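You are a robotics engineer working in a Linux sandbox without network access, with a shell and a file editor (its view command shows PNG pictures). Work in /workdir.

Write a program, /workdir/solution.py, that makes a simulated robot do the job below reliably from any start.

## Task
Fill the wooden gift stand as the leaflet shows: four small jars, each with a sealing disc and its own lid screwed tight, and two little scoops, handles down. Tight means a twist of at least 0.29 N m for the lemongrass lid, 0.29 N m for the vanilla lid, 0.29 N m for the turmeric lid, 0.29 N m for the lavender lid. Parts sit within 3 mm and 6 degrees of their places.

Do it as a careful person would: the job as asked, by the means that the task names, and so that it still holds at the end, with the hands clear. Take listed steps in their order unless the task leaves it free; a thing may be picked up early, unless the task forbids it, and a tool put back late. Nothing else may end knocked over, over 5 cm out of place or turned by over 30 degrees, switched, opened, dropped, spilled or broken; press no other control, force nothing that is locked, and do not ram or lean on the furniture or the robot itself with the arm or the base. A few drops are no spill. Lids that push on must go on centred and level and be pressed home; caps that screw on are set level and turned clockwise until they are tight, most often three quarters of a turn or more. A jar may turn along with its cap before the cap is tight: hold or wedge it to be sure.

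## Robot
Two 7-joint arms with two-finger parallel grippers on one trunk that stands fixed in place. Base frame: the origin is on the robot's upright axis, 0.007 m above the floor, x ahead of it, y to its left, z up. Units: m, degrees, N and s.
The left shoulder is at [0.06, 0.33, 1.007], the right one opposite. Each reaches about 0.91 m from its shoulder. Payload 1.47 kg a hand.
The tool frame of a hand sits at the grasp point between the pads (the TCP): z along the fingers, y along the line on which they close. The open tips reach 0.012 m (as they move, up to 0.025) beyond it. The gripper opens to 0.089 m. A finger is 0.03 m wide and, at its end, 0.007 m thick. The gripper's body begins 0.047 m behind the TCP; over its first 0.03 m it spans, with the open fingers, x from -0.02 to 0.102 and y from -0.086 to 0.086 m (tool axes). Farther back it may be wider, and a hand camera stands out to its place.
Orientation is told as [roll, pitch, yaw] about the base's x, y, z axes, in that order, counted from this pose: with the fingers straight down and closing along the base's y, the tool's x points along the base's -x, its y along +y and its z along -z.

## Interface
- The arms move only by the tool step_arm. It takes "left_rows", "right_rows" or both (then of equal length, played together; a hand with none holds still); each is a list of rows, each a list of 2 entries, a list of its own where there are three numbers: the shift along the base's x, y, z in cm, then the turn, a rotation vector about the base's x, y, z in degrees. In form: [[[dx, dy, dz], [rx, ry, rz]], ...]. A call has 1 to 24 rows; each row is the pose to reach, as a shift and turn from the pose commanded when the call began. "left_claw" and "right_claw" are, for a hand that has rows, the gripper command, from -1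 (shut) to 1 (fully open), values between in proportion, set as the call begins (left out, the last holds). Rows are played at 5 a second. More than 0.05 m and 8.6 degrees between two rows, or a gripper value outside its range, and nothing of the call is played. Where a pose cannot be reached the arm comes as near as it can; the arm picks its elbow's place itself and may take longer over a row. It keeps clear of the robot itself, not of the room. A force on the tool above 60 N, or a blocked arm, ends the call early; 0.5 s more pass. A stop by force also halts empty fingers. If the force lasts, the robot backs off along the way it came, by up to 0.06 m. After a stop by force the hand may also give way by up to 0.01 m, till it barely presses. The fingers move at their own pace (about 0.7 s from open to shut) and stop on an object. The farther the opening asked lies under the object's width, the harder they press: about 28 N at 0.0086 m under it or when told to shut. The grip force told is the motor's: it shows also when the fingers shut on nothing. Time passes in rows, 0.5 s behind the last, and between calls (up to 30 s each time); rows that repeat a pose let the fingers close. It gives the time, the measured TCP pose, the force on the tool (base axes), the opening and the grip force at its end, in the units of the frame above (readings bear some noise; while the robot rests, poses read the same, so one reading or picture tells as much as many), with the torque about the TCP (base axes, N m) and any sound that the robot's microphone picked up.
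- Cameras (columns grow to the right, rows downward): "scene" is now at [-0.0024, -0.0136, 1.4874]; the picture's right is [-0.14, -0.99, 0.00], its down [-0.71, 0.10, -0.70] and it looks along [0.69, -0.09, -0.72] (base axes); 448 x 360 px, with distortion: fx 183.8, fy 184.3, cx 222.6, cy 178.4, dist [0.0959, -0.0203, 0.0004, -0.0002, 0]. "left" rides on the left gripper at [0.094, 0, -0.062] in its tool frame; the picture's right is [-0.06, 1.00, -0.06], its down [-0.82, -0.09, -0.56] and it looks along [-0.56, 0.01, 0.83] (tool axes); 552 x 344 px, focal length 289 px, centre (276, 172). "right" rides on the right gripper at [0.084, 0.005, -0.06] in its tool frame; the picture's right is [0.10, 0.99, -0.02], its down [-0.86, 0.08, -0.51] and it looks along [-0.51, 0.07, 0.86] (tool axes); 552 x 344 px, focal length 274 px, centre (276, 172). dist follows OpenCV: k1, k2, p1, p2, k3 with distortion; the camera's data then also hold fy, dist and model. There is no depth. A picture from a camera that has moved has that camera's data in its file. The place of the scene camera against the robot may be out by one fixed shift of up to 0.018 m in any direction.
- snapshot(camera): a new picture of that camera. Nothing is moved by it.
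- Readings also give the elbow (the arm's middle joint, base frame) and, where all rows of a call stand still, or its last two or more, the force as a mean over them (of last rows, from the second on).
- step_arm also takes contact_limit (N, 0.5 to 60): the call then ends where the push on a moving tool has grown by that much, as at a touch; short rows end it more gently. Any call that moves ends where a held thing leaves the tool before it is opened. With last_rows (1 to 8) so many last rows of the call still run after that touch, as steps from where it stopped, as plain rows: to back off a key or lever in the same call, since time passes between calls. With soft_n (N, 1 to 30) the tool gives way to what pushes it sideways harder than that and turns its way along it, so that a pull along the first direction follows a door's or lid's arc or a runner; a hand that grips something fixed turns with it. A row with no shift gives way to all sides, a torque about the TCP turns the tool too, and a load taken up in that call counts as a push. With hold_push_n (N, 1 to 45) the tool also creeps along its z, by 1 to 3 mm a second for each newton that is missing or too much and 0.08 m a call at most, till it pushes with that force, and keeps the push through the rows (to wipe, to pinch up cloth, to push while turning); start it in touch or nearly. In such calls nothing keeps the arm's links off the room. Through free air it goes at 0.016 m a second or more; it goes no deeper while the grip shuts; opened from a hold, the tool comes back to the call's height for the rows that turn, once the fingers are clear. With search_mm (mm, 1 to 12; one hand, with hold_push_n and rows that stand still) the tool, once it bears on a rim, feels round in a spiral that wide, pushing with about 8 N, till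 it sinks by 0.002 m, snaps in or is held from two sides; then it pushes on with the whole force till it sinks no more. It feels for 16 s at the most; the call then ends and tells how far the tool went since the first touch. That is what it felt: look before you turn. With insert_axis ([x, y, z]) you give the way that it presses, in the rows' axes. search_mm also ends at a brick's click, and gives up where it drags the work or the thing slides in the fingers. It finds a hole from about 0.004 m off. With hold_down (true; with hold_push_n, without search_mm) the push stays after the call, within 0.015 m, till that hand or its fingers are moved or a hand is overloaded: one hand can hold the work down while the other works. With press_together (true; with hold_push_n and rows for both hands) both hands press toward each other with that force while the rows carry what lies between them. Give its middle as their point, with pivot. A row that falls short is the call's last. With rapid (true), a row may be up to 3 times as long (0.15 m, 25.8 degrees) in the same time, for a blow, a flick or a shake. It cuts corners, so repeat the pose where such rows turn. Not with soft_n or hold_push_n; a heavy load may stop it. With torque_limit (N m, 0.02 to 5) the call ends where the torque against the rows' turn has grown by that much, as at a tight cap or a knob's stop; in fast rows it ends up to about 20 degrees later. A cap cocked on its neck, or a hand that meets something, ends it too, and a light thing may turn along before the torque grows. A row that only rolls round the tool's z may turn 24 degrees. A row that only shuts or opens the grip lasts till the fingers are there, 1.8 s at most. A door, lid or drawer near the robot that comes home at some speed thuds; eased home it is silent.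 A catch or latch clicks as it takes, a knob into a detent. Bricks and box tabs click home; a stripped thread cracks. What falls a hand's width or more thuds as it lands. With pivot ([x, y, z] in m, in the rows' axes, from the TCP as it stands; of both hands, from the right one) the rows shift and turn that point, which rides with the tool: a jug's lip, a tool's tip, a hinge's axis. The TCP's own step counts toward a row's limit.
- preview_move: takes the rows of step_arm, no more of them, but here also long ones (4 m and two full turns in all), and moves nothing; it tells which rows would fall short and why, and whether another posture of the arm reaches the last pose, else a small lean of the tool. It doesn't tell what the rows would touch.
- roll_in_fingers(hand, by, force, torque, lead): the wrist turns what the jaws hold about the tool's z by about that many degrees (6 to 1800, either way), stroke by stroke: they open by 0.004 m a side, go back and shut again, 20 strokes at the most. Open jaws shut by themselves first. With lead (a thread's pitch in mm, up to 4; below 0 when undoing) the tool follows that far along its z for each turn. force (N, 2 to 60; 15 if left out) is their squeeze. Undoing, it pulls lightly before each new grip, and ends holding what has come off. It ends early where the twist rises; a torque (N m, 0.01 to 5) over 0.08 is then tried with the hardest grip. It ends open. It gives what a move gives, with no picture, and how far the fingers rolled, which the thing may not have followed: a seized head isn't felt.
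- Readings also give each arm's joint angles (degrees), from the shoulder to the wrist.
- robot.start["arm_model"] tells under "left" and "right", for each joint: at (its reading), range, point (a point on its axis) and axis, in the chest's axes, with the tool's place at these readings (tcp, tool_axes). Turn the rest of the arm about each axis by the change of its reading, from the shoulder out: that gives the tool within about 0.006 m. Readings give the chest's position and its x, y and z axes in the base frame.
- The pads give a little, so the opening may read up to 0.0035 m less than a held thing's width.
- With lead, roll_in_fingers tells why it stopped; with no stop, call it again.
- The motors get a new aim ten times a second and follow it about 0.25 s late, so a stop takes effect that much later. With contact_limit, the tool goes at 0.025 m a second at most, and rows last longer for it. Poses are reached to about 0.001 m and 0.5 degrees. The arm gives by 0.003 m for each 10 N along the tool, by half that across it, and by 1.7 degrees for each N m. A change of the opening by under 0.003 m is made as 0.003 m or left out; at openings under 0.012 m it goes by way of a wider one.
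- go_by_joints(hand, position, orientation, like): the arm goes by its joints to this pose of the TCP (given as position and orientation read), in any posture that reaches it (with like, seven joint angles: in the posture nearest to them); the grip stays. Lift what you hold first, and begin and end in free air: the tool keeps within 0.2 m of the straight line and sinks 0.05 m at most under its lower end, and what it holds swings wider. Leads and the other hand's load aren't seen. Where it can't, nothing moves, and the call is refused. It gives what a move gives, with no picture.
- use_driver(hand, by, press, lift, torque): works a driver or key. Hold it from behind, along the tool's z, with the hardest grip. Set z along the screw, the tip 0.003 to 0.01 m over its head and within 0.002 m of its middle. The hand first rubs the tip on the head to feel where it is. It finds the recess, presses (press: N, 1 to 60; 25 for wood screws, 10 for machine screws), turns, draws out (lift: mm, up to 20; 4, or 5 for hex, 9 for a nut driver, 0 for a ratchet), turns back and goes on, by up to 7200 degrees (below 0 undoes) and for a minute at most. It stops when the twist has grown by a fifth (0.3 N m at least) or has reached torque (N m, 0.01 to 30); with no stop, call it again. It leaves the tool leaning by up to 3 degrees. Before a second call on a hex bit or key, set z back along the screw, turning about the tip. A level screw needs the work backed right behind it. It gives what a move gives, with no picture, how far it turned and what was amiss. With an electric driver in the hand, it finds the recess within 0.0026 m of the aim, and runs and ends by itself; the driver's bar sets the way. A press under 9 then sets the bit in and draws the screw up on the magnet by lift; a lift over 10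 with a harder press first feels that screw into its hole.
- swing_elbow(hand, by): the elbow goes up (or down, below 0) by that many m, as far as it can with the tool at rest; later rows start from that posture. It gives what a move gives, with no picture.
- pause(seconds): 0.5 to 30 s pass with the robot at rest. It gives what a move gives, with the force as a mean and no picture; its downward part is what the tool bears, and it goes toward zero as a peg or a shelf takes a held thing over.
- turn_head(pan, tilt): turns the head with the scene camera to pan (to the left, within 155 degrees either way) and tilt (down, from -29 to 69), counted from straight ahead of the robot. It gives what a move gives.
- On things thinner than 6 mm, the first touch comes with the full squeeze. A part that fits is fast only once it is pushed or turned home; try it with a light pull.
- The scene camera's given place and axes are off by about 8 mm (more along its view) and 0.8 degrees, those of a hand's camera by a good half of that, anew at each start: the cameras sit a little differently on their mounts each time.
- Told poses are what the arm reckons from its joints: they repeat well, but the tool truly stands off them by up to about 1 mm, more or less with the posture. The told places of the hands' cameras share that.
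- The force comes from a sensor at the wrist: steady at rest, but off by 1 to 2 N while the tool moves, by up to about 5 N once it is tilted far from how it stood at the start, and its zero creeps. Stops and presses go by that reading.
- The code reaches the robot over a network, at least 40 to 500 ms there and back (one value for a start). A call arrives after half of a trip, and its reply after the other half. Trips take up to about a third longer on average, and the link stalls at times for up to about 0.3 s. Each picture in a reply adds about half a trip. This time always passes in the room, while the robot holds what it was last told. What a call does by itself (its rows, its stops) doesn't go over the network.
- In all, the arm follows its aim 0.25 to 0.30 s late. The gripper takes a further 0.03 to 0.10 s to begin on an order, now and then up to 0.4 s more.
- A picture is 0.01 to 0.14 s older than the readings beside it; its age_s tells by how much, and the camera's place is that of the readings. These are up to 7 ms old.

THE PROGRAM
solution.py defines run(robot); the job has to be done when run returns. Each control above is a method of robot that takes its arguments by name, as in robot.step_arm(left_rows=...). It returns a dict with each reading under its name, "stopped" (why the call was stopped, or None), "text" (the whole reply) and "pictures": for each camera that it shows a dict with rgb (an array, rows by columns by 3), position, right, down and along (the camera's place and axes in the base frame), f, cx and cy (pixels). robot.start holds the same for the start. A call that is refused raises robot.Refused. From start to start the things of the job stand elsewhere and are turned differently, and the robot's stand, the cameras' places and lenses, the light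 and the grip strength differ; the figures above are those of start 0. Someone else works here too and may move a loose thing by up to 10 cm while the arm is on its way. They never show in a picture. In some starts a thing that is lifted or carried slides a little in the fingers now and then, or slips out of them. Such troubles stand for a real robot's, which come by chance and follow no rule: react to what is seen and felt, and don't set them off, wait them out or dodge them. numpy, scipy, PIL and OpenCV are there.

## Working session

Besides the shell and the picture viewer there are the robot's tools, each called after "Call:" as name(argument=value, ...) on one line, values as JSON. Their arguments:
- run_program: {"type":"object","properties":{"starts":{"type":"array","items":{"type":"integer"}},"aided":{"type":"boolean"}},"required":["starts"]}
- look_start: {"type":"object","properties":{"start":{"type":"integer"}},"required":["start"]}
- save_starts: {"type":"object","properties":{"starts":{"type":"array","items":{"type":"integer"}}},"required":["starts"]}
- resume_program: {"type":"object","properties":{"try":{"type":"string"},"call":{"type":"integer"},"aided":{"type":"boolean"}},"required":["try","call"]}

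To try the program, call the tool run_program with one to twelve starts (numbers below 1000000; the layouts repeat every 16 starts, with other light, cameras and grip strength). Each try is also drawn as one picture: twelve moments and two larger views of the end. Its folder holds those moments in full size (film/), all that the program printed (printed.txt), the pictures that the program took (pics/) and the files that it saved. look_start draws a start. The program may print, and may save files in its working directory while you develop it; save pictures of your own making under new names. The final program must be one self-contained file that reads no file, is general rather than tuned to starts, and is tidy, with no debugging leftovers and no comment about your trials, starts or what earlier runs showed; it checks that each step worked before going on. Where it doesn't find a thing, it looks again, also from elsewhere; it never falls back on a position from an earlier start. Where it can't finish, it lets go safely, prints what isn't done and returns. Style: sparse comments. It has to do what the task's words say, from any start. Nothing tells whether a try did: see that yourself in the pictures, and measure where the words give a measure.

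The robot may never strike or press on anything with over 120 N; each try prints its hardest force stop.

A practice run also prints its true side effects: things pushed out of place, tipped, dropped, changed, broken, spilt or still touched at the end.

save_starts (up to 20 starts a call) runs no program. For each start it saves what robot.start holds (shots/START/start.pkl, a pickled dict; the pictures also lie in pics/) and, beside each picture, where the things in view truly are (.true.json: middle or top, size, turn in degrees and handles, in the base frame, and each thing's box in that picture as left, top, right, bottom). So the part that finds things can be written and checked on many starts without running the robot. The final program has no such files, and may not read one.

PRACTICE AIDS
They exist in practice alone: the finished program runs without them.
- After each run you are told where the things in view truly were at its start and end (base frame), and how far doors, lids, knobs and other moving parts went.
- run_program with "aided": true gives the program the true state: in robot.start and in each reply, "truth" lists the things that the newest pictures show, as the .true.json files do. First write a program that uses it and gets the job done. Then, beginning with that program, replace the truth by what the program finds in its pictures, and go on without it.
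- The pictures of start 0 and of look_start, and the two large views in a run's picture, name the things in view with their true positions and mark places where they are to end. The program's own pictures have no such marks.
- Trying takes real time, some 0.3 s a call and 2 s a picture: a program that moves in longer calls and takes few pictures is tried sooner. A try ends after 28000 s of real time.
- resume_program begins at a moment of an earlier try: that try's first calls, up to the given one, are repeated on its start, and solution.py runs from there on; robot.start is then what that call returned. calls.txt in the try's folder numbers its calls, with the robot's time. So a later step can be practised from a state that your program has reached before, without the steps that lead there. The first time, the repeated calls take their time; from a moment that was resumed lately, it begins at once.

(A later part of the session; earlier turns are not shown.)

```bash
cd /workdir && cat src/e_job.py
```

```text
@dataclass
class Step:
    name: str
    stage: int
    goal: tuple
    needs: set
    action: partial
    flavour: str = ""
    tries: int = 0
    grasps: list = field(default_factory=list)


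class Job:
    def __init__(self, robot):
        readings = dict(robot.start)
        self.arms = {side: Arm(robot, readings, side) for side in SIDES}
        self.room = Room(self.arms)
        self.done, self.tight = set(), set()
        self.unsure = True

    @property
    def stand(self):
        return self.room.stand

    # Getting to know the worktop

    def clear_hands(self):
        for arm in sorted(self.arms.values(), key=lambda arm: arm.load is not None):
            if arm.load:
                self.set_down(*arm.source)
            if self.stand:
                self.room.park(arm)
                continue
            p, R = arm.pose
            p = np.r_[p[:2], max(p[2], arm.rest[0][2])]
            if arm.move((p, R), (p, arm.unwound()), arm.rest, opening=FULL_OPENING):
                raise Trouble("a hand was stopped on its way to rest")

    def find_stand(self):
        arm = self.arms["right"]
        known = self.stand or Stand(UP * (WORKTOP_GUESS + STAND_HEIGHT), -90.0)
        for x, y in ((0.6, -0.02), (0.6, -0.22), (0.6, 0.15), (0.5, -0.1), (0.7, -0.1), (0.55, -0.4)):
            guess = replace(known, centre=np.array([x, y, known.centre[2]]))
            view = self.room.look_at(arm, guess.centre, 0.42, 10, 30)
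            found = view and spot_stand(view, guess, 0.36, np.arange(-90, 90, 2), WORKTOP_RISES[1::2], 0.55)
            if found:
                self.room.stand = found
                return
        raise Trouble("the stand is nowhere to be seen")

    def circle_stand(self, arm):
        centre, facing = self.stand.centre, arm.bearing_of(self.stand.centre)
        views = [self.room.look_at(arm, centre + aside * heading(facing + 90), distance, facing + veer, tilt, spin)
                 for aside, distance, veer, tilt, spin in SETUP_VIEWS]
        return [view for view in views if view]

    def set_up_cameras(self):
        """Calibrates both hand cameras on the empty stand, so that they agree on its height, and reads its dots."""
        sights, heights = {}, []
        for arm in reversed(self.arms.values()):
            sights[arm] = self.circle_stand(arm)
            _, self.room.stand = calibrate(sights[arm], self.stand)
            heights.append(self.stand.centre[2])
        self.stand.centre[2] = np.mean(heights)
        for arm, views in sights.items():
            arm.camera_fix, self.room.stand = calibrate(views, self.stand, rise=0)
            arm.cast = arm.cast + shade(Part(DISC, self.stand.centre), views, 0, 0, 0.015) - WOOD
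            EXTRA[arm.side] = arm.camera_fix; EXTRA["stand"] = (self.stand.centre, self.stand.yaw)  #DBG
            EXTRA[arm.side + "cast"] = arm.cast; note("stand", true_err("stand", self.stand.centre))  #DBG
        dots = [shade(self.stand.seat(JAR, site), sum(sights.values(), []), 0, 0, 0.015) for site in POCKETS]
        self.stand.sites = {name: POCKETS[i] for i, name in name_tints(dots, PAINTS).items()}

    def find_leaflet(self):
        arm, views = self.arms["left"], []
        near = self.stand.at(0, 0, -STAND_HEIGHT) + [-0.08, 0.42, 0]
        for back, aside, tilt in ((0.19, -0.02, 45), (0.07, -0.02, 35), (0.12, -0.12, 35), (0.12, 0.1, 35)):
            place = np.r_[near[:2] + [-back, aside], arm.rest[0][2]]
            lean = min(range(0, 50, 5), key=lambda t: arm.strain((place, attitude(0, t))) + abs(t - tilt) / 10)
            self.room.travel(arm, (place, attitude(0, lean)))
            views.append(arm.look())
            self.room.leaflet = spot_leaflet(views[-2:], near) if len(views) > 1 else None
            if self.room.leaflet:
                note("leaflet", self.room.leaflet)  #DBG
                return
        raise Trouble("the leaflet's easel is nowhere to be seen")

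    def look_round(self):
        """Finds the stand and all loose parts, setting up the cameras the first time."""
        self.clear_hands()
        if self.stand and self.stand.sites:
            self.find_stand_again(self.arms["right"])
        else:
            self.find_stand()
            self.set_up_cameras()
        if not self.room.leaflet:
            self.clear_hands()
            self.find_leaflet()
        for side in ("right", "left"):
            self.survey(side)

    def wanted(self, kind):
        """The flavours, or for scoops the holes, that still lack a part of this kind."""
        sites = dict(enumerate(HOLES)) if kind is SCOOP else self.stand.sites
        return [name for name, site in sites.items() if (kind, site) not in self.stand.filled]

    def astray(self, kind, parts):
        """Those of the parts that are neither home nor something else, the clearest first."""
        others = [part for part in self.room.loose if part.kind is not kind]
        others += [part for part in self.stand.parts() if part.kind is kind]
        return distinct(part for part in parts if not any(map(part.overlaps, others))
                        and self.stand.distance(part.middle) > 0 and part.foot[0] < self.stand.centre[0] + 0.25)

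    def survey(self, side):
        """Finds the loose parts on one side. While any is missing it looks farther afield, then for fallen ones."""
        arm, found, sights = self.arms[side], {kind: [] for kind in SUPPLIES[side]}, []

        def lacking():
            return [kind for kind, parts in found.items() if len(parts) < len(self.wanted(kind))]

        for ahead, aside in takewhile(lambda _: lacking(), SURVEY_SPOTS):
            centre = self.stand.at(0, 0, -STAND_HEIGHT) + [ahead, arm.outward * aside, 0]
            views = [self.room.look_at(arm, centre + [x, arm.outward * y, 0.03], 0.3, 0, tilt)
                     for x, y, tilt in ((-0.02, 0.04, 38), (0.03, 0, 28), (-0.03, -0.05, 30))]
            views = [view for view in views if view]
            if len(views) > 1:
                sights.append((views, centre))
                for kind in lacking():
                    found[kind] = self.astray(kind, found[kind] + spot(kind, views, centre))
        for kind in lacking():
            fallen = self.astray(kind, [part for sight in sights for part in spot_fallen(kind, *sight)])
            found[kind] += [part for part in fallen if not any(map(part.overlaps, found[kind]))]
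        for kind, parts in found.items():
            if len(parts) != len(self.wanted(kind)): note("COUNT", kind, len(parts), len(self.wanted(kind)))  #DBG
            self.take_stock(kind, parts[:len(self.wanted(kind))])

    def name_parts(self, kind, parts):
        """Parts that have stayed in place keep their flavour; the others get the one that suits their tint."""
        for old, part in product(self.room.loose, parts):
            if old.kind is kind and old.overlaps(part):
                part.flavour = old.flavour
        nameless = [part for part in parts if not part.flavour]
        left = {name: PALETTES[kind][name] for name in self.wanted(kind) if all(p.flavour != name for p in parts)}
        for i, name in name_tints([part.tint for part in nameless], left).items():
            nameless[i].flavour = name

    def take_stock(self, kind, parts):
        if kind in PALETTES:
            self.name_parts(kind, parts)
        self.room.loose = [part for part in self.room.loose if part.kind is not kind]
        for part in parts:
            note("survey", kind, part.flavour, part.support, round(part.lean), true_err(kind, part.foot))  #DBG
            site = self.stand.site_under(part)
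            if kind is DISC and (JAR, site) in self.stand.filled:
                self.stand.filled.add((DISC, site))
            else:
                self.room.loose.append(part)

    def find_stand_again(self, arm):
        known = self.stand
        for ahead, aside in ((0, 0), (0, 0.08), (0, -0.08), (0.06, 0), (-0.06, 0)):
            view = self.room.look_at(arm, known.centre + [ahead - 0.04, aside, 0], 0.33, 0, 30)
            found = view and spot_stand(view, known, 0.27, np.arange(-60, 61, 1.5))
            if found:
                stand, support = refine_stand([view], found, 0.004)
                note("refound", support, true_err("stand", stand.centre))  #DBG
                if support > 0.55:
                    self.room.stand = stand
                    return
        raise Trouble("the stand is no longer to be seen")

    def track_stand(self, view):
        """Brings the stand's place up to date; tells whether it was where it was thought to be."""
        view, known = copy(view), self.stand
        for part in self.stand.parts():
            view.hide(part.outline())
        stand, support = refine_stand([view], self.stand, 0.004)
        note("track", support, np.round(1000 * (stand.centre - self.stand.centre), 1), round(stand.yaw - self.stand.yaw, 1), true_err("stand", stand.centre))  #DBG
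        if support > 0.55:
            self.room.stand = stand
        else:
            self.find_stand_again(view.arm)
        return support > 0.55 or all(gap(known.at(*site), self.stand.at(*site)) < 0.003 for site in HOLES)

    # Taking and putting

    def check_load(self, arm):
        """Brings the load's place in the fingers up to date; returns the view past it."""
        arm.feel_load()
        view, load = arm.look(), arm.held()
        seen = load if load.kind is SCOOP else follow(load, view)
        if not seen:
            raise Trouble(f"the {load.kind} is not in the fingers as it should be")
        arm.hold(seen)
        note("load", load.kind, true_err(load.kind, arm.held().foot))  #DBG
        view.hide(seen.outline())
        return view

    def take(self, part, grasp):
        """Closes the fingers on a part, and returns it as it stood."""
        arm, kind = grasp.arm, part.kind
        self.clear_hands()
        self.room.travel(arm, grasp.viewing(part), kind.opening)
        view = arm.look()
        near = glimpse(part, view)
        if near.support < 0.4:
            note("near", near.support, true_err(kind, near.foot))  #DBG
            raise Trouble(f"the {kind} is no longer where it was")
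        self.room.travel(arm, grasp.over(near))
        exact = measure(near, [view, arm.look()], self.stand.levels(near))
        note("take", kind, near.support, exact.support, round(angle(exact.axis, UP), 1), true_err(kind, exact.foot))  #DBG
        if exact.support < 0.5:
            raise Trouble(f"the {kind} does not lie still")
        arm.move(grasp.over(exact))
        if arm.move(grasp.on(exact), step=0.005, contact_limit=4) or not arm.close_on(exact):
            self.let_go(grasp, exact)
            raise Trouble(f"the fingers did not get hold of the {kind}")
        arm.source = grasp, exact
        return exact

    def lift(self, arm, height):
        arm.move(raised(arm.aim, height), step=0.005)
        return self.check_load(arm)

    def aim_at(self, grasp, kind, site):
        """Looks at a site past the load, and returns where the load's foot belongs."""
        arm, base = grasp.arm, {DISC: JAR, LID: DISC}.get(kind)
        for _ in range(3):
            under = self.stand.seat(base, site) if base else Part(DISC, self.stand.at(*site))
            poses = [raised(grasp.viewing(under), lift) for lift in np.arange(0, 0.1, 0.005)]
            self.room.travel(arm, max(poses, key=lambda pose: min(
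                self.room.clearance(arm, pose, arm.opening, laden=True), 0.012)))
            view = self.check_load(arm)
            if self.track_stand(view):
                break
        else:
            raise Trouble("the stand does not stay in place")
        foot = self.stand.seat(kind, site).foot
        if base:
            under = refine(self.stand.seat(base, site), [view], 0.0015, height=0)
            note("under", under.support, np.round(1000 * (under.foot - foot)[:2], 1), true_err(JAR, under.foot))  #DBG
            if under.support < 0.45:
                self.done.discard((base, site))
                raise Trouble(f"the {base} is not in its place")
            foot[:2] = under.foot[:2]
        return foot

    def gauge(self, arm, point, R):
        """Finds how low the load hangs by touching a point with it."""
        self.room.travel(arm, arm.bringing(point + 0.025 * UP, R))
        if not arm.move(arm.bringing(point - 0.015 * UP, R), step=0.002, contact_limit=2):
            raise Trouble(f"the {arm.load.kind} did not meet the stand")
        load = arm.held()
        note("gauge", round(1000 * (load.foot[2] - point[2]), 1), true_err(load.kind, load.foot))  #DBG
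        arm.hold(replace(load, foot=load.at(point[2] - load.foot[2])))
        arm.move(raised(arm.aim, 0.006))

    def lower(self, arm, foot, R):
        """Sets the load down on foot; while it stands on a rim, it is slid round in widening circles."""
        kind, home = arm.load.kind, arm.bringing(foot, R)
        arm.move(levelled(home, arm.aim))
        for radius in np.arange(0, 0.0037, 0.0006):
            if radius:
                arm.swirl(raised(levelled(home, arm.pose), -0.002), radius)
            arm.move(raised(home, -0.006), step=0.002, contact_limit=3)
            arm.feel_load()
            short = arm.held().foot[2] - foot[2]
            note("lower", round(1000 * radius, 1), round(1000 * short, 1), true_err(kind, arm.held().foot))  #DBG
            if short < kind.entry / 2:
                return
        self.lift(arm, 0.02)
        raise Trouble(f"the {kind} did not go home")

    def ease_in(self, arm, foot, R):
        """Works a disc into its neck: it gives in the fingers, so only their touch on the rim is felt."""
        home = arm.bringing(foot, R)
        arm.move(raised(home, 0.008), step=0.005)
        arm.feel_load()
        arm.load = None
        arm.move(raised(home, -0.004), step=0.002, contact_limit=3)
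        note("eased", true_err(DISC, foot))  #DBG
        arm.swirl(raised(levelled(home, arm.pose), 0.0005), 0.0015)
        note("swirled", true_err(DISC, foot))  #DBG

    def rub_in(self, grasp, disc):
        """Draws the raised side of a disc off the rim with the shut fingertips."""
        arm, downhill = grasp.arm, unit(flat(disc.axis))
        touching = grasp_pose(disc.top - 0.015 * downhill, grasp.yaw, grasp.tilt, 0, 0)
        self.room.travel(arm, raised(touching, 0.03), 0)
        arm.move(raised(touching, -0.01), step=0.002, contact_limit=3)
        p, R = raised(arm.pose, -0.002)
        arm.move((p, R))
        arm.swirl((p + 0.002 * downhill, R), 0.002)
        note("rubbed", true_err(DISC, disc.foot))  #DBG
        arm.move(raised(touching, 0.03), step=0.008)

    def let_go(self, grasp, part):
        arm = grasp.arm
        arm.load = None
        arm.grip(part.kind.opening)
        arm.move(raised(arm.aim, max(grasp.over(part)[0][2] - arm.aim[0][2], 0.005)), step=0.008)

    def set_down(self, grasp, part):
        """Stands a hand's load where the part is meant to be."""
        arm = grasp.arm
        above = arm.bringing(part.foot + 0.05 * UP, attitude(grasp.yaw, grasp.tilt))
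        try:
            with self.stand.emptied(self.stand.site_under(part), part.kind is CLOSED_JAR):
                self.room.travel(arm, above)
        except Trouble:
            arm.back_off()
            raise
        arm.move(raised(above, -0.065), step=0.002, contact_limit=3)
        self.let_go(grasp, arm.held())

    def put(self, grasp, site):
        """Puts the load home; returns the grasp that the hand ends in."""
        arm, kind = grasp.arm, grasp.arm.load.kind
        foot, R = self.aim_at(grasp, kind, site) + kind.landing * UP, attitude(grasp.yaw, grasp.tilt)
        if kind is SCOOP:
            self.gauge(arm, self.stand.at(site[0], site[1] + 0.006), R)
        else:
            self.room.travel(arm, arm.bringing(foot + (kind.entry + SPARE_HEIGHT + 0.008) * UP, R))
            self.check_load(arm)
            foot -= arm.squint * R[:, 1]
        if kind is DISC:
            self.ease_in(arm, foot, R)
        else:
            self.lower(arm, foot, R)
        self.stand.filled.add((kind, site))
        if kind is LID:
            return self.screw_down(grasp, 15)
        self.let_go(grasp, Part(kind, foot))
        return grasp

    def carry(self, part, site):
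        self.stand.filled.discard((part.kind, site))
        take, put = self.room.plan(part, self.stand.seat(part.kind, site))
        self.take(part, take)
        self.room.forget(part)
        with self.stand.emptied(site, part.kind is CLOSED_JAR):
            self.lift(take.arm, 0.025)
            return self.put(put, site)

    def inspect(self, grasp, kind, site):
        """The part at a site, from two views."""
        arm, seat, views = grasp.arm, self.stand.seat(kind, site), []
        self.room.park(self.room.other(arm))
        for pose in (grasp.over(seat), grasp.viewing(seat)):
            self.room.travel(arm, pose, kind.opening)
            views.append(arm.look())
        if not self.track_stand(views[1]):
            raise Trouble("the stand has moved")
        part = examine(self.stand.seat(kind, site), views)
        if not part:
            self.stand.filled.discard((kind, site))
            raise Trouble(f"the {kind} is not in its place")
        if kind is not SCOOP and not self.stand.holds(part, site):
            leaning = search_leaning(part, views, 0.005, np.arange(-0.004, 0.0061, 0.002), (0, 10, 20, 30))
            part = part if self.stand.holds(leaning, site) else leaning
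        note("inspect", kind, part.support, np.round(1000 * (part.top - self.stand.seat(kind, site).top), 1), round(angle(part.axis, UP), 1), true_err(kind, part.foot))  #DBG
        return part

    def set_right(self, grasp, part, site):
        if part.kind is DISC:
            self.rub_in(grasp, part)
            return grasp
        if part.kind is LID:
            grasp = self.room.plan(part, part)[1]
            self.take(part, grasp)
            return self.screw_down(grasp, 22)
        return self.carry(part, site)

    def face_front(self, scoop):
        """Turns a scoop in its hole the way that the leaflet draws it."""
        by = self.stand.turn_to_front(scoop)
        count = int(np.ceil(abs(by) / SCOOP_STROKE))
        grasp = self.room.easiest_grasp(scoop, by / count)
        arm, turned = grasp.arm, grasp.turned(by / count)
        scoop = self.take(scoop, grasp)
        note("face", round(by), round(self.stand.turn_to_front(scoop)), arm.side, grasp.yaw, grasp.tilt, self.room.burden(grasp, scoop), self.room.burden(turned, scoop))  #DBG
        try:
            for stroke in range(count):
                if stroke:
                    self.grip_again(turned, scoop, -by / count)
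                arm.play(arc(arm.aim, scoop.foot, by / count, 5))
                note("faced", arm.read("contact_force"), true_err(SCOOP, scoop.foot))  #DBG
        finally:
            self.let_go(turned, scoop)
        return turned

    def see_home(self, kind, site, grasp=None):
        """Makes sure that the part at a site is home, and sets it right if it is not."""
        grasp = grasp or self.room.easiest_grasp(self.stand.seat(kind, site))
        for _ in range(TRIES):
            part = self.inspect(grasp, kind, site)
            if not self.stand.holds(part, site):
                grasp = self.set_right(grasp, part, site)
            elif kind is SCOOP and abs(self.stand.turn_to_front(part)) > 3:
                grasp = self.face_front(part)
            else:
                self.done.add((kind, site))
                return
        raise Trouble(f"the {kind} does not go home")

    def supply(self, kind, flavour):
        parts = [part for part in self.room.loose if part.kind is kind and part.flavour in (flavour, "")]
        return sorted(parts, key=lambda part: gap(part.foot, self.stand.centre))

    def make_room(self, part):
        """Sets a neighbour that hems a part in down on a place that has come free."""
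        other, place = self.room.hindrance(part), self.room.free_place(part)
        if not other or place is None:
            return
        moved = replace(other, foot=place, axis=UP)
        note("ASIDE", other.kind, np.round(moved.foot - other.foot, 3))  #DBG
        take, put = self.room.plan(other, moved)
        self.take(other, take)
        self.room.forget(other)
        self.lift(take.arm, 0.025)
        self.set_down(put, moved)
        self.room.loose.append(moved)

    def fit_part(self, kind, site, flavour):
        grasp = None
        if (kind, site) not in self.stand.filled:
            part = min(self.supply(kind, flavour), key=self.room.awkwardness, default=None)
            if not part:
                raise Trouble("it is nowhere to be seen")
            self.make_room(part)
            grasp = self.carry(part, site)
        self.see_home(kind, site, grasp)

    # Screwing

    def screw_down(self, grasp, push):
        """Runs the held lid down its thread and lets go of it, pushing so that the pocket brakes the jar."""
        arm, lid = grasp.arm, grasp.arm.held().upright()
        burdens = self.room.grasps(arm, lid, grasp.tilt)
        limit = min(burdens.get(grasp, 0) + 6, 40)
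        first = last = grasp.yaw
        while first - last < 90 and burdens.get(replace(grasp, yaw=last - 10), np.inf) <= limit:
            last -= 10
        while first - last < 90 and burdens.get(replace(grasp, yaw=first + 10), np.inf) <= limit:
            first += 10
        left, stroke, grasp = THREAD_TURN, grasp.yaw - last, replace(grasp, yaw=last)
        depth = 0.7 * push * ARM_GIVE
        try:
            while first > last:
                sink = LID.landing * stroke / THREAD_TURN
                floor = self.stand.centre[2] + LID.seat
                lid, left = replace(lid, foot=lid.at(max(-sink, floor - lid.foot[2]))), left - stroke
                pressed = raised(arm.aim, -depth)
                poses = path(arm.aim, [pressed], 0.004) + arc(pressed, lid.foot, -stroke, 7, sink)
                arm.play(poses)
                note("stroke", left, arm.read("contact_force"), arm.twist(lid.foot), true_err(LID, lid.foot), true_yaws(lid.foot))  #DBG
                missing = push - arm.read("contact_force")[2]
                arm.move(raised(poses[-1], depth), step=0.006)
                if left <= 0:
                    return grasp
                stroke, depth = min(first - last, left), np.clip(depth + missing * ARM_GIVE, 0.004, 0.02)
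                self.grip_again(grasp, lid, stroke)
            raise Trouble("there is no room to turn the lid")
        finally:
            self.let_go(grasp, lid)

    def grip_again(self, grasp, part, back):
        """Takes a part anew, so many degrees farther back."""
        arm, pose = grasp.arm, grasp.on(part)
        arm.load = None
        arm.grip(part.kind.opening)
        arm.play(path(arm.aim, [pose], 0.005) + arc(pose, part.foot, back, 7))
        if not arm.close_on(part):
            raise Trouble(f"the fingers lost the {part.kind}")

    def twist(self, grasp, holder, zero):
        """Turns the lid against the other hand until both wrists feel that it is tight."""
        arm, jar = grasp.arm, grasp.arm.held().upright()
        for _ in range(THREAD_TURN // TWIST_STROKE):
            turned, felt = 0, 0
            while turned < TWIST_STROKE + 4 * (felt > TIGHT_TWIST / 2):
                by = np.clip((TIGHT_TWIST - felt) / 0.05, 2, np.clip(TWIST_STROKE - turned, 2, 8))
                stopped = arm.play(arc(arm.aim, jar.foot, -by, 2), torque_limit=MOST_TWIST) or ""
                arm.settle()
                turned, felt = turned + by, (arm.twist(jar.foot) - holder.twist(jar.foot) - zero) / 2
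                note("twist", turned, felt, arm.twist(jar.foot), arm.read("contact_force"), true_yaws(jar.foot))  #DBG
                if felt >= TIGHT_TWIST or "torque" in stopped:
                    return grasp.turned(-turned)
            self.check_load(arm)
            jar = arm.held().upright()
            self.grip_again(grasp.turned(-turned), jar, turned)
        raise Trouble("the lid does not come tight")

    def twist_in_both_hands(self, grasp, clasp):
        arm, holder = grasp.arm, clasp.arm
        self.room.travel(holder, clasp.on(arm.held(), CLASP_APPROACH), CLASP_OPENING)
        self.check_load(arm)
        jar = arm.held()
        note("elbows", *[np.round(100 * (a.read("elbow") - a.posture(a.aim)[1])) for a in (arm, holder)])  #DBG
        try:
            stopped = holder.move(clasp.on(jar, 0.03), clasp.on(jar), step=0.005, contact_limit=4)
            if stopped or not holder.reached(clasp.on(jar)):
                raise Trouble("the second hand did not get to the jar")
            holder.settle()
            zero = arm.twist(jar.foot) - holder.twist(jar.foot)
            holder.grip(JAR.squeeze)
            note("clasp", holder.opening, arm.twist(jar.foot) - holder.twist(jar.foot) - zero, arm.read("contact_force"), np.round(1000 * (holder.pose[0] - clasp.on(jar)[0]), 1))  #DBG
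            if not holder.grips(JAR):
                raise Trouble("the jar did not come up with its lid")
            if holder.opening > JAR.radius + LID.radius:
                raise Trouble("the second hand caught the lid")
            return self.twist(grasp, holder, zero)
        finally:
            holder.grip(CLASP_OPENING)
            holder.move(clasp.on(jar, 0.03), clasp.on(jar, CLASP_APPROACH), step=0.01)
            self.room.park(holder)

    def tighten(self, site):
        """Lifts a jar by its lid just far enough for the other hand to hold it while the lid is turned."""
        seat = self.stand.seat(CLOSED_JAR, site)
        grasp, height, clasp = self.room.plan_twist(seat)
        arm, jar = grasp.arm, self.take(seat, grasp)
        with self.stand.emptied(site):
            self.lift(arm, height)
            grasp = self.twist_in_both_hands(grasp, clasp)
            self.tight.add(site)
            R = arm.aim[1]
            if not self.track_stand(self.check_load(arm)):
                return self.put(grasp, site)
            self.room.travel(arm, arm.bringing(jar.foot + 0.027 * UP, R))
            self.lower(arm, jar.foot, R)
            self.let_go(grasp, jar)
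            return grasp

    def finish_jar(self, site):
        grasp = None
        if site not in self.tight:
            if self.room.tried:
                self.see_home(CLOSED_JAR, site)
            grasp = self.tighten(site)
        self.see_home(CLOSED_JAR, site, grasp)

    # The job

    def attempt(self, name, action):
        checkpoint(self, name)  #DBG
        try:
            if self.unsure:
                self.look_round()
            self.unsure = False
            action()
        except Trouble as trouble:
            note("TROUBLE", name, trouble)  #DBG
            print(f"{name}: {trouble}")
            self.unsure = True
        return not self.unsure

    def steps(self):
        for flavour, site in self.stand.sites.items():
            goals = [(kind, site) for kind in (JAR, DISC, LID, CLOSED_JAR)]
            for stage, kind in enumerate((JAR, DISC, LID)):
                yield Step(f"{flavour} {kind}", stage, goals[stage], {*goals[:stage]},
                           partial(self.fit_part, kind, site, flavour), flavour)
            yield Step(f"tightening the {flavour} lid", 3, goals[3], {*goals[:3]}, partial(self.finish_jar, site))
        for side, site in zip(("right", "left"), sorted(HOLES, key=lambda site: self.stand.at(*site)[1])):
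            yield Step(f"{side} scoop", 4, (SCOOP, site), set(), partial(self.fit_part, SCOOP, site, ""))

    def next_step(self, due):
        """Within a stage, what is awkward or has failed twice waits for the others, which may clear its way."""
        stage, awkwardness = min(step.stage for step in due), lru_cache(maxsize=None)(self.room.awkwardness)

        def rank(step):
            return step.tries // 2, min(map(awkwardness, self.supply(step.goal[0], step.flavour)), default=EASY)

        self.room.tried = []
        return min((step for step in due if step.stage == stage), key=rank)

    def work(self):
        if not any(self.attempt("looking round", lambda: None) for _ in range(TRIES)):
            print("Not done: nothing is in the stand.")
            return
        steps = list(self.steps())
        while due := [s for s in steps if s.goal not in self.done and s.needs <= self.done and s.tries < STEP_TRIES]:
            step = self.next_step(due)
            step.tries, self.room.tried = step.tries + 1, step.grasps
            self.attempt(step.name, step.action)
        self.unsure = False
        any(self.attempt("clearing the hands", self.clear_hands) for _ in range(TRIES))
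        undone = [step.name for step in steps if step.goal not in self.done]
        print(f"Not done: {', '.join(undone)}." if undone else "The stand is filled.")


def run(robot):
    Job(robot).work()
```

```bash
cd /workdir && cat src/c_things.py
```

```text
@dataclass(eq=False)
class Part:
    kind: Kind
    foot: np.ndarray
    axis: np.ndarray = field(default_factory=UP.copy)
    flavour: str = ""
    yaw: float = 0.0
    support: float = 0.0
    tint: np.ndarray = None
    pattern: np.ndarray = None

    def at(self, height):
        return self.foot + height * self.axis

    @property
    def top(self):
        return self.at(self.kind.height)

    @property
    def middle(self):
        return self.at(self.kind.height / 2)

    @property
    def lean(self):
        return angle(self.axis, UP)

    def along(self, axis):
        """The part turned about the middle of its upper edge, which pictures fix best."""
        height = self.kind.circles[0][0]
        return replace(self, foot=self.at(height) - height * axis, axis=axis)

    def upright(self):
        return self.along(UP)

    def outline(self):
        return np.concatenate([end + self.kind.radius * spokes(self.axis) for end in (self.foot, self.top)])

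    def distance(self, points):
        d = points - self.foot
        along = d @ self.axis
        out = np.sqrt(np.maximum((d * d).sum(-1) - along ** 2, 0)) - self.kind.radius
        over = abs(along - self.kind.height / 2) - self.kind.height / 2
        return np.hypot(np.maximum(out, 0), np.maximum(over, 0)) + np.minimum(np.maximum(out, over), 0)

    def overlaps(self, other):
        return min(self.distance(other.middle), other.distance(self.middle)) < 0.001

    def edges(self, count=72):
        """The circles that show from above; a scoop shows the slanted mouth of its bowl."""
        edges = np.concatenate([circle(z * UP, r, count) for z, r in self.kind.circles])
        if self.kind is SCOOP:
            edges = (edges + SCOOP_SLANT * UP * (edges @ heading(self.yaw))[..., None])[:, ::-1]
        return self.foot + edges @ align(UP, self.axis).T


def shown(part, view):
    return view.sample(part.edges())[1].mean()


def refine(part, views, reach=0.003, height=0.006, lean=0.0):
    """The part fitted to its edges, with its height and lean free by about so much."""
    def changed(d):
        moved = replace(part, foot=part.foot + d[:3], yaw=part.yaw + d[5])
        return moved.along(turn(crosswise @ d[3:5]) @ part.axis)

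    crosswise = align(UP, part.axis)[:, :2]
    views = [view for view in views if shown(part, view) > 0.5] or views
    change, support = fit(views, lambda d: changed(d).edges(), (0.02, 0.02, height, lean, lean, 40), reach,
                          lit=part.kind is SCOOP)
    return replace(changed(change), support=support)


def search(part, views, span, rises=(0.0,), step=0.001):
    """The part moved to where its edges show best, on a grid about its place."""
    steps = np.arange(-span, span + 1e-6, step)
    shifts = np.array(list(product(steps, steps, rises)))
    found = []
    for yaw in part.yaw + np.arange(0, 360, 15 if part.kind is SCOOP else 360):
        matches = [view.match(replace(part, yaw=yaw).edges(32) + shifts[:, None, None]) for view in views]
        score = sum(m.mean(1) for m, _ in matches) / np.maximum(sum(s.mean(1) for _, s in matches), 0.6 * len(views))
        found.append(replace(part, foot=part.foot + shifts[score.argmax()], yaw=yaw, support=score.max()))
    return max(found, key=lambda part: part.support)


def search_leaning(part, views, span, rises, leans, step=0.001):
    """The part fitted to its edges when it may lean any way by about one of these angles."""
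    axes = [turn(lean * heading(yaw)) @ UP for lean in leans
            for yaw in np.linspace(0, 360, round(1 + 35 * np.sin(np.radians(lean))), endpoint=False)]
    guesses = sorted((search(part.along(axis), views, span, rises, step) for axis in axes), key=lambda p: -p.support)
    fits = [refine(guess, views, step / 2 + 0.001, lean=4000 * step) for guess in guesses[:4]]
    return max(fits, key=lambda fit: clearness(fit, views))


def clearness(part, views):
    return (part.support + search(part, views, 0).support) / 2


def filling(view, jar, half=0.013):
    """The fine pattern of what is in a jar, redrawn as from straight above."""
    steps = PATTERN_STEP * np.arange(-round(half / PATTERN_STEP), round(half / PATTERN_STEP) + 1)
    grid = steps[:, None, None] * heading(jar.yaw) + steps[:, None] * heading(jar.yaw + 90)
    colours, seen = view.sample(jar.at(FILLING_HEIGHT) + grid @ align(UP, jar.axis).T)
    grey = np.log(colours.sum(-1) + 20)
    return np.tanh((cv2.GaussianBlur(grey, (0, 0), 1.3) - cv2.GaussianBlur(grey, (0, 0), 5)) / 0.1) * seen


def find_pattern(view, jar, span):
    """The jar moved sideways to where its pattern shows in this view."""
    score = cv2.matchTemplate(filling(view, jar, 0.013 + span), jar.pattern, cv2.TM_CCOEFF_NORMED)
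    x, y = PATTERN_STEP * (np.array(np.unravel_index(score.argmax(), score.shape)) - len(score) // 2)
    return replace(jar, foot=jar.foot + x * heading(jar.yaw) + y * heading(jar.yaw + 90), support=score.max())


def follow(load, view):
    """Where a held part is in the fingers, or None if it does not show there."""
    slides = np.arange(-0.024, 0.0161, 0.001)
    if load.kind is JAR:
        found = max((find_pattern(view, replace(load, foot=load.at(slide)), 0.008) for slide in slides),
                    key=lambda jar: jar.support)
        note("follow", found.support, np.round(1000 * (found.foot - load.foot), 1))  #DBG
        stayed = gap(found.foot, load.foot) < 0.0015 and abs(found.foot[2] - load.foot[2]) < 0.003
        return None if found.support < 0.38 else load if stayed else found
    if load.kind is DISC:
        slides = slides[abs(slides) < 0.006]
    near = refine(search(load, [view], 0.001), [view], 0.0012, height=0.001)
    found = refine(search(load, [view], 0.008, slides), [view], 0.0012, height=0.003, lean=4 * (load.kind is not DISC))
    note("follow", near.support, np.round(1000 * (near.foot - load.foot), 1), found.support, np.round(1000 * (found.foot - load.foot), 1), round(angle(found.axis, load.axis), 1))  #DBG
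    whole = shown(load, view)
    if max(near.support, found.support) < 0.4 * whole:
        return None
    return found if min(found.support, whole) > near.support + 0.14 * whole else near


def glimpse(part, view):
    """Where one close view shows a part whose place is roughly known."""
    guess = search(part, [view], 0.011, np.linspace(-0.008, 0.008, 5))
    return refine(guess, [view], 0.002, lean=4 * (part.kind not in (JAR, SCOOP)))


def measure(part, views, levels):
    """A part fitted closely to two views: upright on one of the levels, unless it is clearly otherwise."""
    def rated(fit):
        if fit.kind is not JAR:
            return fit
        jar = replace(fit, pattern=filling(views[1], fit))
        return replace(jar, support=(jar.support + find_pattern(views[0], jar, 0.0012).support) / 2)

    guesses = [replace(part, foot=np.r_[part.upright().foot[:2], level], axis=UP) for level in levels]
    fits = [rated(refine(search(guess, views, 0.006), views, 0.0015, height=0)) for guess in guesses]
    upright = max(fits, key=lambda fit: fit.support)
    if part.kind is SCOOP:
        return upright
    free = rated(search_leaning(part, views, 0.006, np.linspace(-0.01, 0.01, 11), range(0, 41, 10), 0.002))
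    odd = free.lean > 4 or abs(levels - free.foot[2]).min() > 0.0025
    note("free", free.support - upright.support, round(free.lean, 1), round(1000 * abs(levels - free.foot[2]).min(), 1))  #DBG
    if odd and free.support > upright.support + 0.1:
        return free
    return replace(upright, support=max(upright.support, free.support))


def examine(seat, views):
    """The part that is in or at a seat, upright or caught on its rim; None if there is none."""
    kind = seat.kind
    rough = search(seat, views, 0.004, np.arange(-0.002, kind.entry + 0.003, 0.002))
    part = refine(rough, views, 0.002)
    if kind is not SCOOP:
        lean = np.degrees(kind.entry / 2 / kind.radius)
        caught = [replace(seat, foot=seat.at(kind.entry / 2), axis=turn(lean * heading(yaw)) @ UP)
                  for yaw in range(0, 360, 45)]
        askew = max((search(guess, views, 0.006, (-0.002, 0, 0.002)) for guess in caught), key=lambda p: p.support)
        fitted = refine(askew, views, 0.002, lean=3)
        note("examine", rough.support, part.support, askew.support, fitted.support, round(angle(fitted.axis, UP)))  #DBG
        if askew.support + fitted.support > rough.support + part.support + 0.15:
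            part = fitted
    return part if part.support > 0.45 and (kind is not DISC or is_plain(part, views)) else None


def shade(part, views, height, inner, outer):
    """The tint of a ring on a part, freed of each camera's cast."""
    colours = [(colour_of(view, part.at(height), inner, outer, part.axis), view) for view in views]
    tints = [tint(colour) - view.arm.cast for colour, view in colours if colour is not None]
    return np.median(tints, 0) if tints else np.full(3, np.nan)


def is_filled(jar, views):
    """Tells whether the two best views show the same speckled filling in a jar."""
    first, second = sorted(views, key=lambda view: angle(view.place - jar.top, jar.axis) - 100 * shown(jar, view))[:2]
    pattern = filling(first, jar)
    return np.median(abs(pattern)) > 0.12 and find_pattern(second, replace(jar, pattern=pattern), 0.0021).support > 0.5


def is_plain(part, views):
    top = Part(JAR, part.top - FILLING_HEIGHT * UP)
    note("speckle", np.mean([abs(filling(view, top)).mean() for view in views]))  #DBG
    return np.mean([abs(filling(view, top)).mean() for view in views]) < 0.15


def looks_right(part, views):
    red, yellow, bright = part.tint
    vivid = np.hypot(red, yellow - 0.05)
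    if part.kind is JAR:
        return bright < 0.15 and is_filled(part, views)
    if part.kind is DISC:
        return vivid < 0.5 and is_plain(part, views)
    return vivid > 0.25 if part.kind is LID else red > 0.1 and yellow > 0.18


def name_tints(tints, palette):
    """Pairs tints with the names of a palette, each name once: {index: name}."""
    names = list(palette)
    costs = [[np.sum((TINT_WEIGHTS * (t - palette[name])) ** 2) for name in names] for t in tints]
    return {i: names[j] for i, j in zip(*linear_sum_assignment(np.reshape(costs, (len(tints), len(names)))))}


def round_places(kind, views, centre, half, width, least):
    """Where about centre the views show rings of a kind's size."""
    total, seen = 0, 0
    for view, (height, radius) in product(views, kind.circles):
        plan = Plan(view, centre + (height + 0.006) * UP, half)
        total, seen = total + maximum_filter(plan.rings(radius, width), 5) * plan.seen, seen + plan.seen
    score = total / np.maximum(seen, 0.6 * len(views) * len(kind.circles))
    return [flat(place) + centre[2] * UP for place in plan.peaks(score, least, round(1000 * kind.radius))]


def distinct(parts):
    parts = sorted(parts, key=lambda part: -part.support)
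    return [p for i, p in enumerate(parts) if not any(p.overlaps(q) for q in parts[:i])]


def credible(parts, views):
    parts = [replace(p, support=clearness(p, views), tint=shade(p, views, *p.kind.coloured)) for p in parts]
    return distinct(part for part in parts if part.support > part.kind.clear_enough and looks_right(part, views))


def spot(kind, views, centre):
    """Upright parts of a kind about centre, up to a board's height above it."""
    guesses = [search(Part(kind, place), views, 0.006, np.linspace(0, BOARD_HEIGHT, 3))
               for place in round_places(kind, views, centre, 0.26, 2.0 if kind is SCOOP else 1.0, 0.3)]
    return credible([refine(guess, views, 0.002, lean=8 * (kind in (DISC, LID))) for guess in guesses], views)


def spot_fallen(kind, views, centre):
    """Parts of a kind near centre that lean or rest on something else."""
    found = [search_leaning(Part(kind, place), views, 0.009, np.arange(-0.003, 0.016, 0.003), (0, 14, 28, 42), 0.003)
             for level in (0, 0.018, 0.036, 0.054) if kind is not SCOOP
             for place in round_places(kind, views, centre + level * UP, 0.14, 3.0, 0.2)]
    return credible(found, views) + spot(kind, views, centre + (STAND_HEIGHT - BOARD_HEIGHT / 2) * UP)


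@dataclass
class Stand:
    centre: np.ndarray
    yaw: float
    sites: dict = field(default_factory=dict)
    filled: set = field(default_factory=set)

    def at(self, x, y, z=0.0):
        return self.centre + x * heading(self.yaw) + y * heading(self.yaw + 90) + z * UP

    @property
    def table(self):
        return self.centre[2] - STAND_HEIGHT

    def seat(self, kind, site):
        """A part as it sits when it is home."""
        return Part(kind, self.at(*site, kind.seat))

    @contextmanager
    def emptied(self, site, wholly=True):
        """Leaves a site out of the picture while all that was in it is in a hand."""
        taken = {entry for entry in self.filled if wholly and entry[1] == site}
        self.filled -= taken
        try:
            yield
        finally:
            self.filled |= taken

    def site_under(self, part):
        return next((site for site in POCKETS + HOLES if gap(part.middle, self.at(*site)) < 0.012), None)

    def levels(self, part):
        """The heights of the surfaces that a part may be standing on."""
        if self.distance(flat(part.foot) + self.table * UP) > 0:
            return self.table + np.array([0, BOARD_HEIGHT])
        return self.centre[2] + np.array([0, part.kind.seat])

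    def holds(self, part, site):
        """Tells whether a part is home."""
        miss = part.top - self.seat(part.kind, site).top
        return np.hypot(*miss[:2]) < 0.003 and miss[2] < max(part.kind.entry / 3, 0.0026)

    def turn_to_front(self, scoop):
        """By how much a scoop has to turn for its mouth to face the stand's front."""
        return bearing(heading(self.yaw + 90 - scoop.yaw))

    def parts(self):
        return [self.seat(kind, site) for kind, site in self.filled]

    def distance(self, points):
        local = (points - self.at(0, 0, -STAND_HEIGHT)) @ turn(self.yaw * UP)
        out = abs(local) - [*STAND_HALF, STAND_HEIGHT]
        return np.linalg.norm(np.maximum(out, 0), axis=-1) + np.minimum(out.max(-1), 0)

    def marks(self):
        """The circles that show on it: place on the stand and radius."""
        marks = [((*site, 0), HOLE_RADIUS) for site in HOLES if (SCOOP, site) not in self.filled]
        for site in POCKETS:
            circles = [(-DOT_DEPTH, DOT_RADIUS), (0, POCKET_RADIUS)]
            for kind in (JAR, DISC, LID):
                if (kind, site) in self.filled:
                    circles = [(kind.seat + height, radius) for height, radius in kind.circles]
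            marks += [((*site, height), radius) for height, radius in circles]
        return marks

    def edges(self):
        """The edges of the wood itself, on the stand's own axes."""
        corners = [np.r_[STAND_HALF * signs, 0] for signs in ((1, 1), (-1, 1), (-1, -1), (1, -1))]
        sides = [line(corners[i - 1], corners[i], 30) for i in range(4)]
        return np.concatenate(sides + [circle(np.array(at), r, 40) for at, r in self.marks() if at[2] <= 0])


def spot_stand(view, stand, half, turns, rises=(0.0,), least=0.45):
    """The stand, slid, turned and raised to where its round marks are in this view."""
    @lru_cache(maxsize=None)
    def rings(height, radius):
        plan = Plan(view, stand.centre + height * UP, half)
        return maximum_filter(plan.rings(radius, 1.0), 5) * plan.seen + 0.3 * (1 - plan.seen)

    marks, best = stand.marks(), None
    for rise, by in product(rises, turns):
        turned = replace(stand, yaw=stand.yaw + by)
        score = 0
        for at, radius in marks:
            offset = np.round(1000 * (stand.centre - turned.at(*at))[:2]).astype(int)
            score += np.roll(rings(rise + at[2], radius), offset, (0, 1))
        score = cv2.blur(score / len(marks), (3, 3))
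        if score.max() > least:
            shift = np.array(np.unravel_index(score.argmax(), score.shape)) / 1000 - half
            best, least = replace(turned, centre=stand.centre + [*shift, rise]), score.max()
    if len(turns) > 9: note("spot_stand", least)  #DBG
    return best


def refine_stand(views, stand, reach):
    edges = stand.edges()
    change, support = fit(views, lambda d: stand.centre + flat(d) + edges @ turn((stand.yaw + d[2]) * UP).T,
                          (0.01, 0.01, 5), reach)
    moved = replace(stand, centre=stand.centre + flat(change), yaw=stand.yaw + change[2])
    whole = np.mean([view.sample(moved.centre + edges @ turn(moved.yaw * UP).T)[1] for view in views])
    return moved, support / max(whole, 0.2)


def mark_pixels(view, stand, marks, reach):
    """Where the centres of the stand's round marks appear in a view."""
    found = []
    for mark, radius in marks:
        centre, ring = stand.at(*mark), circle(np.zeros(3), radius)
        (x, y, growth), support = fit([view], lambda d: centre + flat(d) + ring * (1 + d[2]),
                                      (0.02, 0.02, 0.1), reach)
        if support > 0.6 and abs(growth) < 0.04 + 10 * reach:
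            found.append((view, mark, view.project(centre + [x, y, 0])))
    return found


def calibrate(views, stand, rise=0.03):
    """Solves for the camera's true seat on its hand together with the pose of the empty stand."""
    scale = np.array([0.005] * 3 + [0.6] * 3 + [0.03, 0.03, rise, 5.0])

    def apply(x):
        d = x * scale
        for view in views:
            view.correct(d[:6])
        return replace(stand, centre=stand.centre + d[6:9], yaw=stand.yaw + d[9])

    def misses(x):
        moved = apply(x)
        return np.concatenate([view.project(moved.at(*mark)) - pixel for view, mark, pixel in found])

    dots = [mark for mark in stand.marks() if mark[1] == DOT_RADIUS]
    seen = [(view, spot_stand(view, stand, 0.15, (-3, 0, 3), WORKTOP_RISES)) for view in views]
    found = [m for view, rough in seen if rough for m in mark_pixels(view, rough, dots, 0.004)]
    x = np.zeros(10)
    for reach in (None, 0.003, 0.002, 0.002, 0.002):
        if reach:
            found = [m for view in views for m in mark_pixels(view, apply(x), stand.marks(), reach)]
        if len({id(view) for view, _, _ in found}) < (5 if reach else 3):
            raise Trouble("the stand's marks were not seen well enough to set up the camera")
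        x = least_squares(lambda x: np.r_[misses(x), 0.3 * x], x, loss="soft_l1", f_scale=0.4).x
    note("calib", len(found), np.round(x * scale, 4), np.median(abs(misses(x))))  #DBG
    if len(found) < 5 * len(views) or np.median(abs(misses(x))) > 0.45:
        raise Trouble("the views of the stand do not agree")
    return (x * scale)[:6], apply(x)


@dataclass
class Leaflet:
    corner: np.ndarray
    yaw: float

    def distance(self, points):
        x, y, z = ((points - self.corner) @ turn(self.yaw * UP)).T
        face = (z * LEAFLET_DEPTH - x * LEAFLET_HEIGHT) / np.hypot(LEAFLET_DEPTH, LEAFLET_HEIGHT)
        profile = np.max([face, x - LEAFLET_DEPTH - 0.01, z - LEAFLET_HEIGHT], 0)
        side = np.maximum(-y, y - LEAFLET_WIDTH)
        outside = np.hypot(np.maximum(profile, 0), np.maximum(side, 0))
        return outside + np.minimum(np.maximum(profile, side), 0) - 0.004

    def back_row_distance(self, points):
        """The scale, bowls and bottles stand behind the line of the easel's back."""
        x, _, z = ((points - self.corner) @ turn(self.yaw * UP) - [LEAFLET_DEPTH, 0, 0]).T
        return np.minimum(np.maximum(0.07 - x, z - 0.075), np.maximum(0.19 - x, z - 0.2))


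def spot_leaflet(views, near):
    """A white sheet on an easel, found by its lower and its right border."""
    slope, wide = np.array([LEAFLET_DEPTH, 0, LEAFLET_HEIGHT]), np.array([0, LEAFLET_WIDTH, 0])
    border = np.r_[np.linspace(0.03, 0.6, 10)[:, None] * wide, np.linspace(0.04, 0.9, 14)[:, None] * slope]
    inward = np.r_[[unit(slope)] * 10, [unit(wide)] * 14]
    whites = [np.log(cv2.GaussianBlur(view.rgb.min(-1), (0, 0), 1) + 10) for view in views]
    leaflet = Leaflet(near, 0.0)
    for step, count, yaws in ((0.005, 40, np.arange(-24, 25, 2)), (0.001, 12, np.arange(-3, 3.1, 0.5))):
        steps = step * np.arange(-count, count + 1)
        corners, best = leaflet.corner + np.array(list(product(steps, steps, [0]))), 0.0
        for yaw in leaflet.yaw + yaws:
            score = 0
            for view, white in zip(views, whites):
                (inside, seen), (outside, also) = [
                    view.pick(view.project(corners[:, None] + (border + way * inward) @ turn(yaw * UP).T), white)
                    for way in (step / 2 + 0.002, -step / 2 - 0.002)]
                score += (np.tanh((inside - outside) / 0.4) * (seen & also)).mean(1) / len(views)
            if score.max() > best:
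                leaflet, best = Leaflet(corners[score.argmax()], yaw), score.max()
    return leaflet if best > 0.42 else None
```

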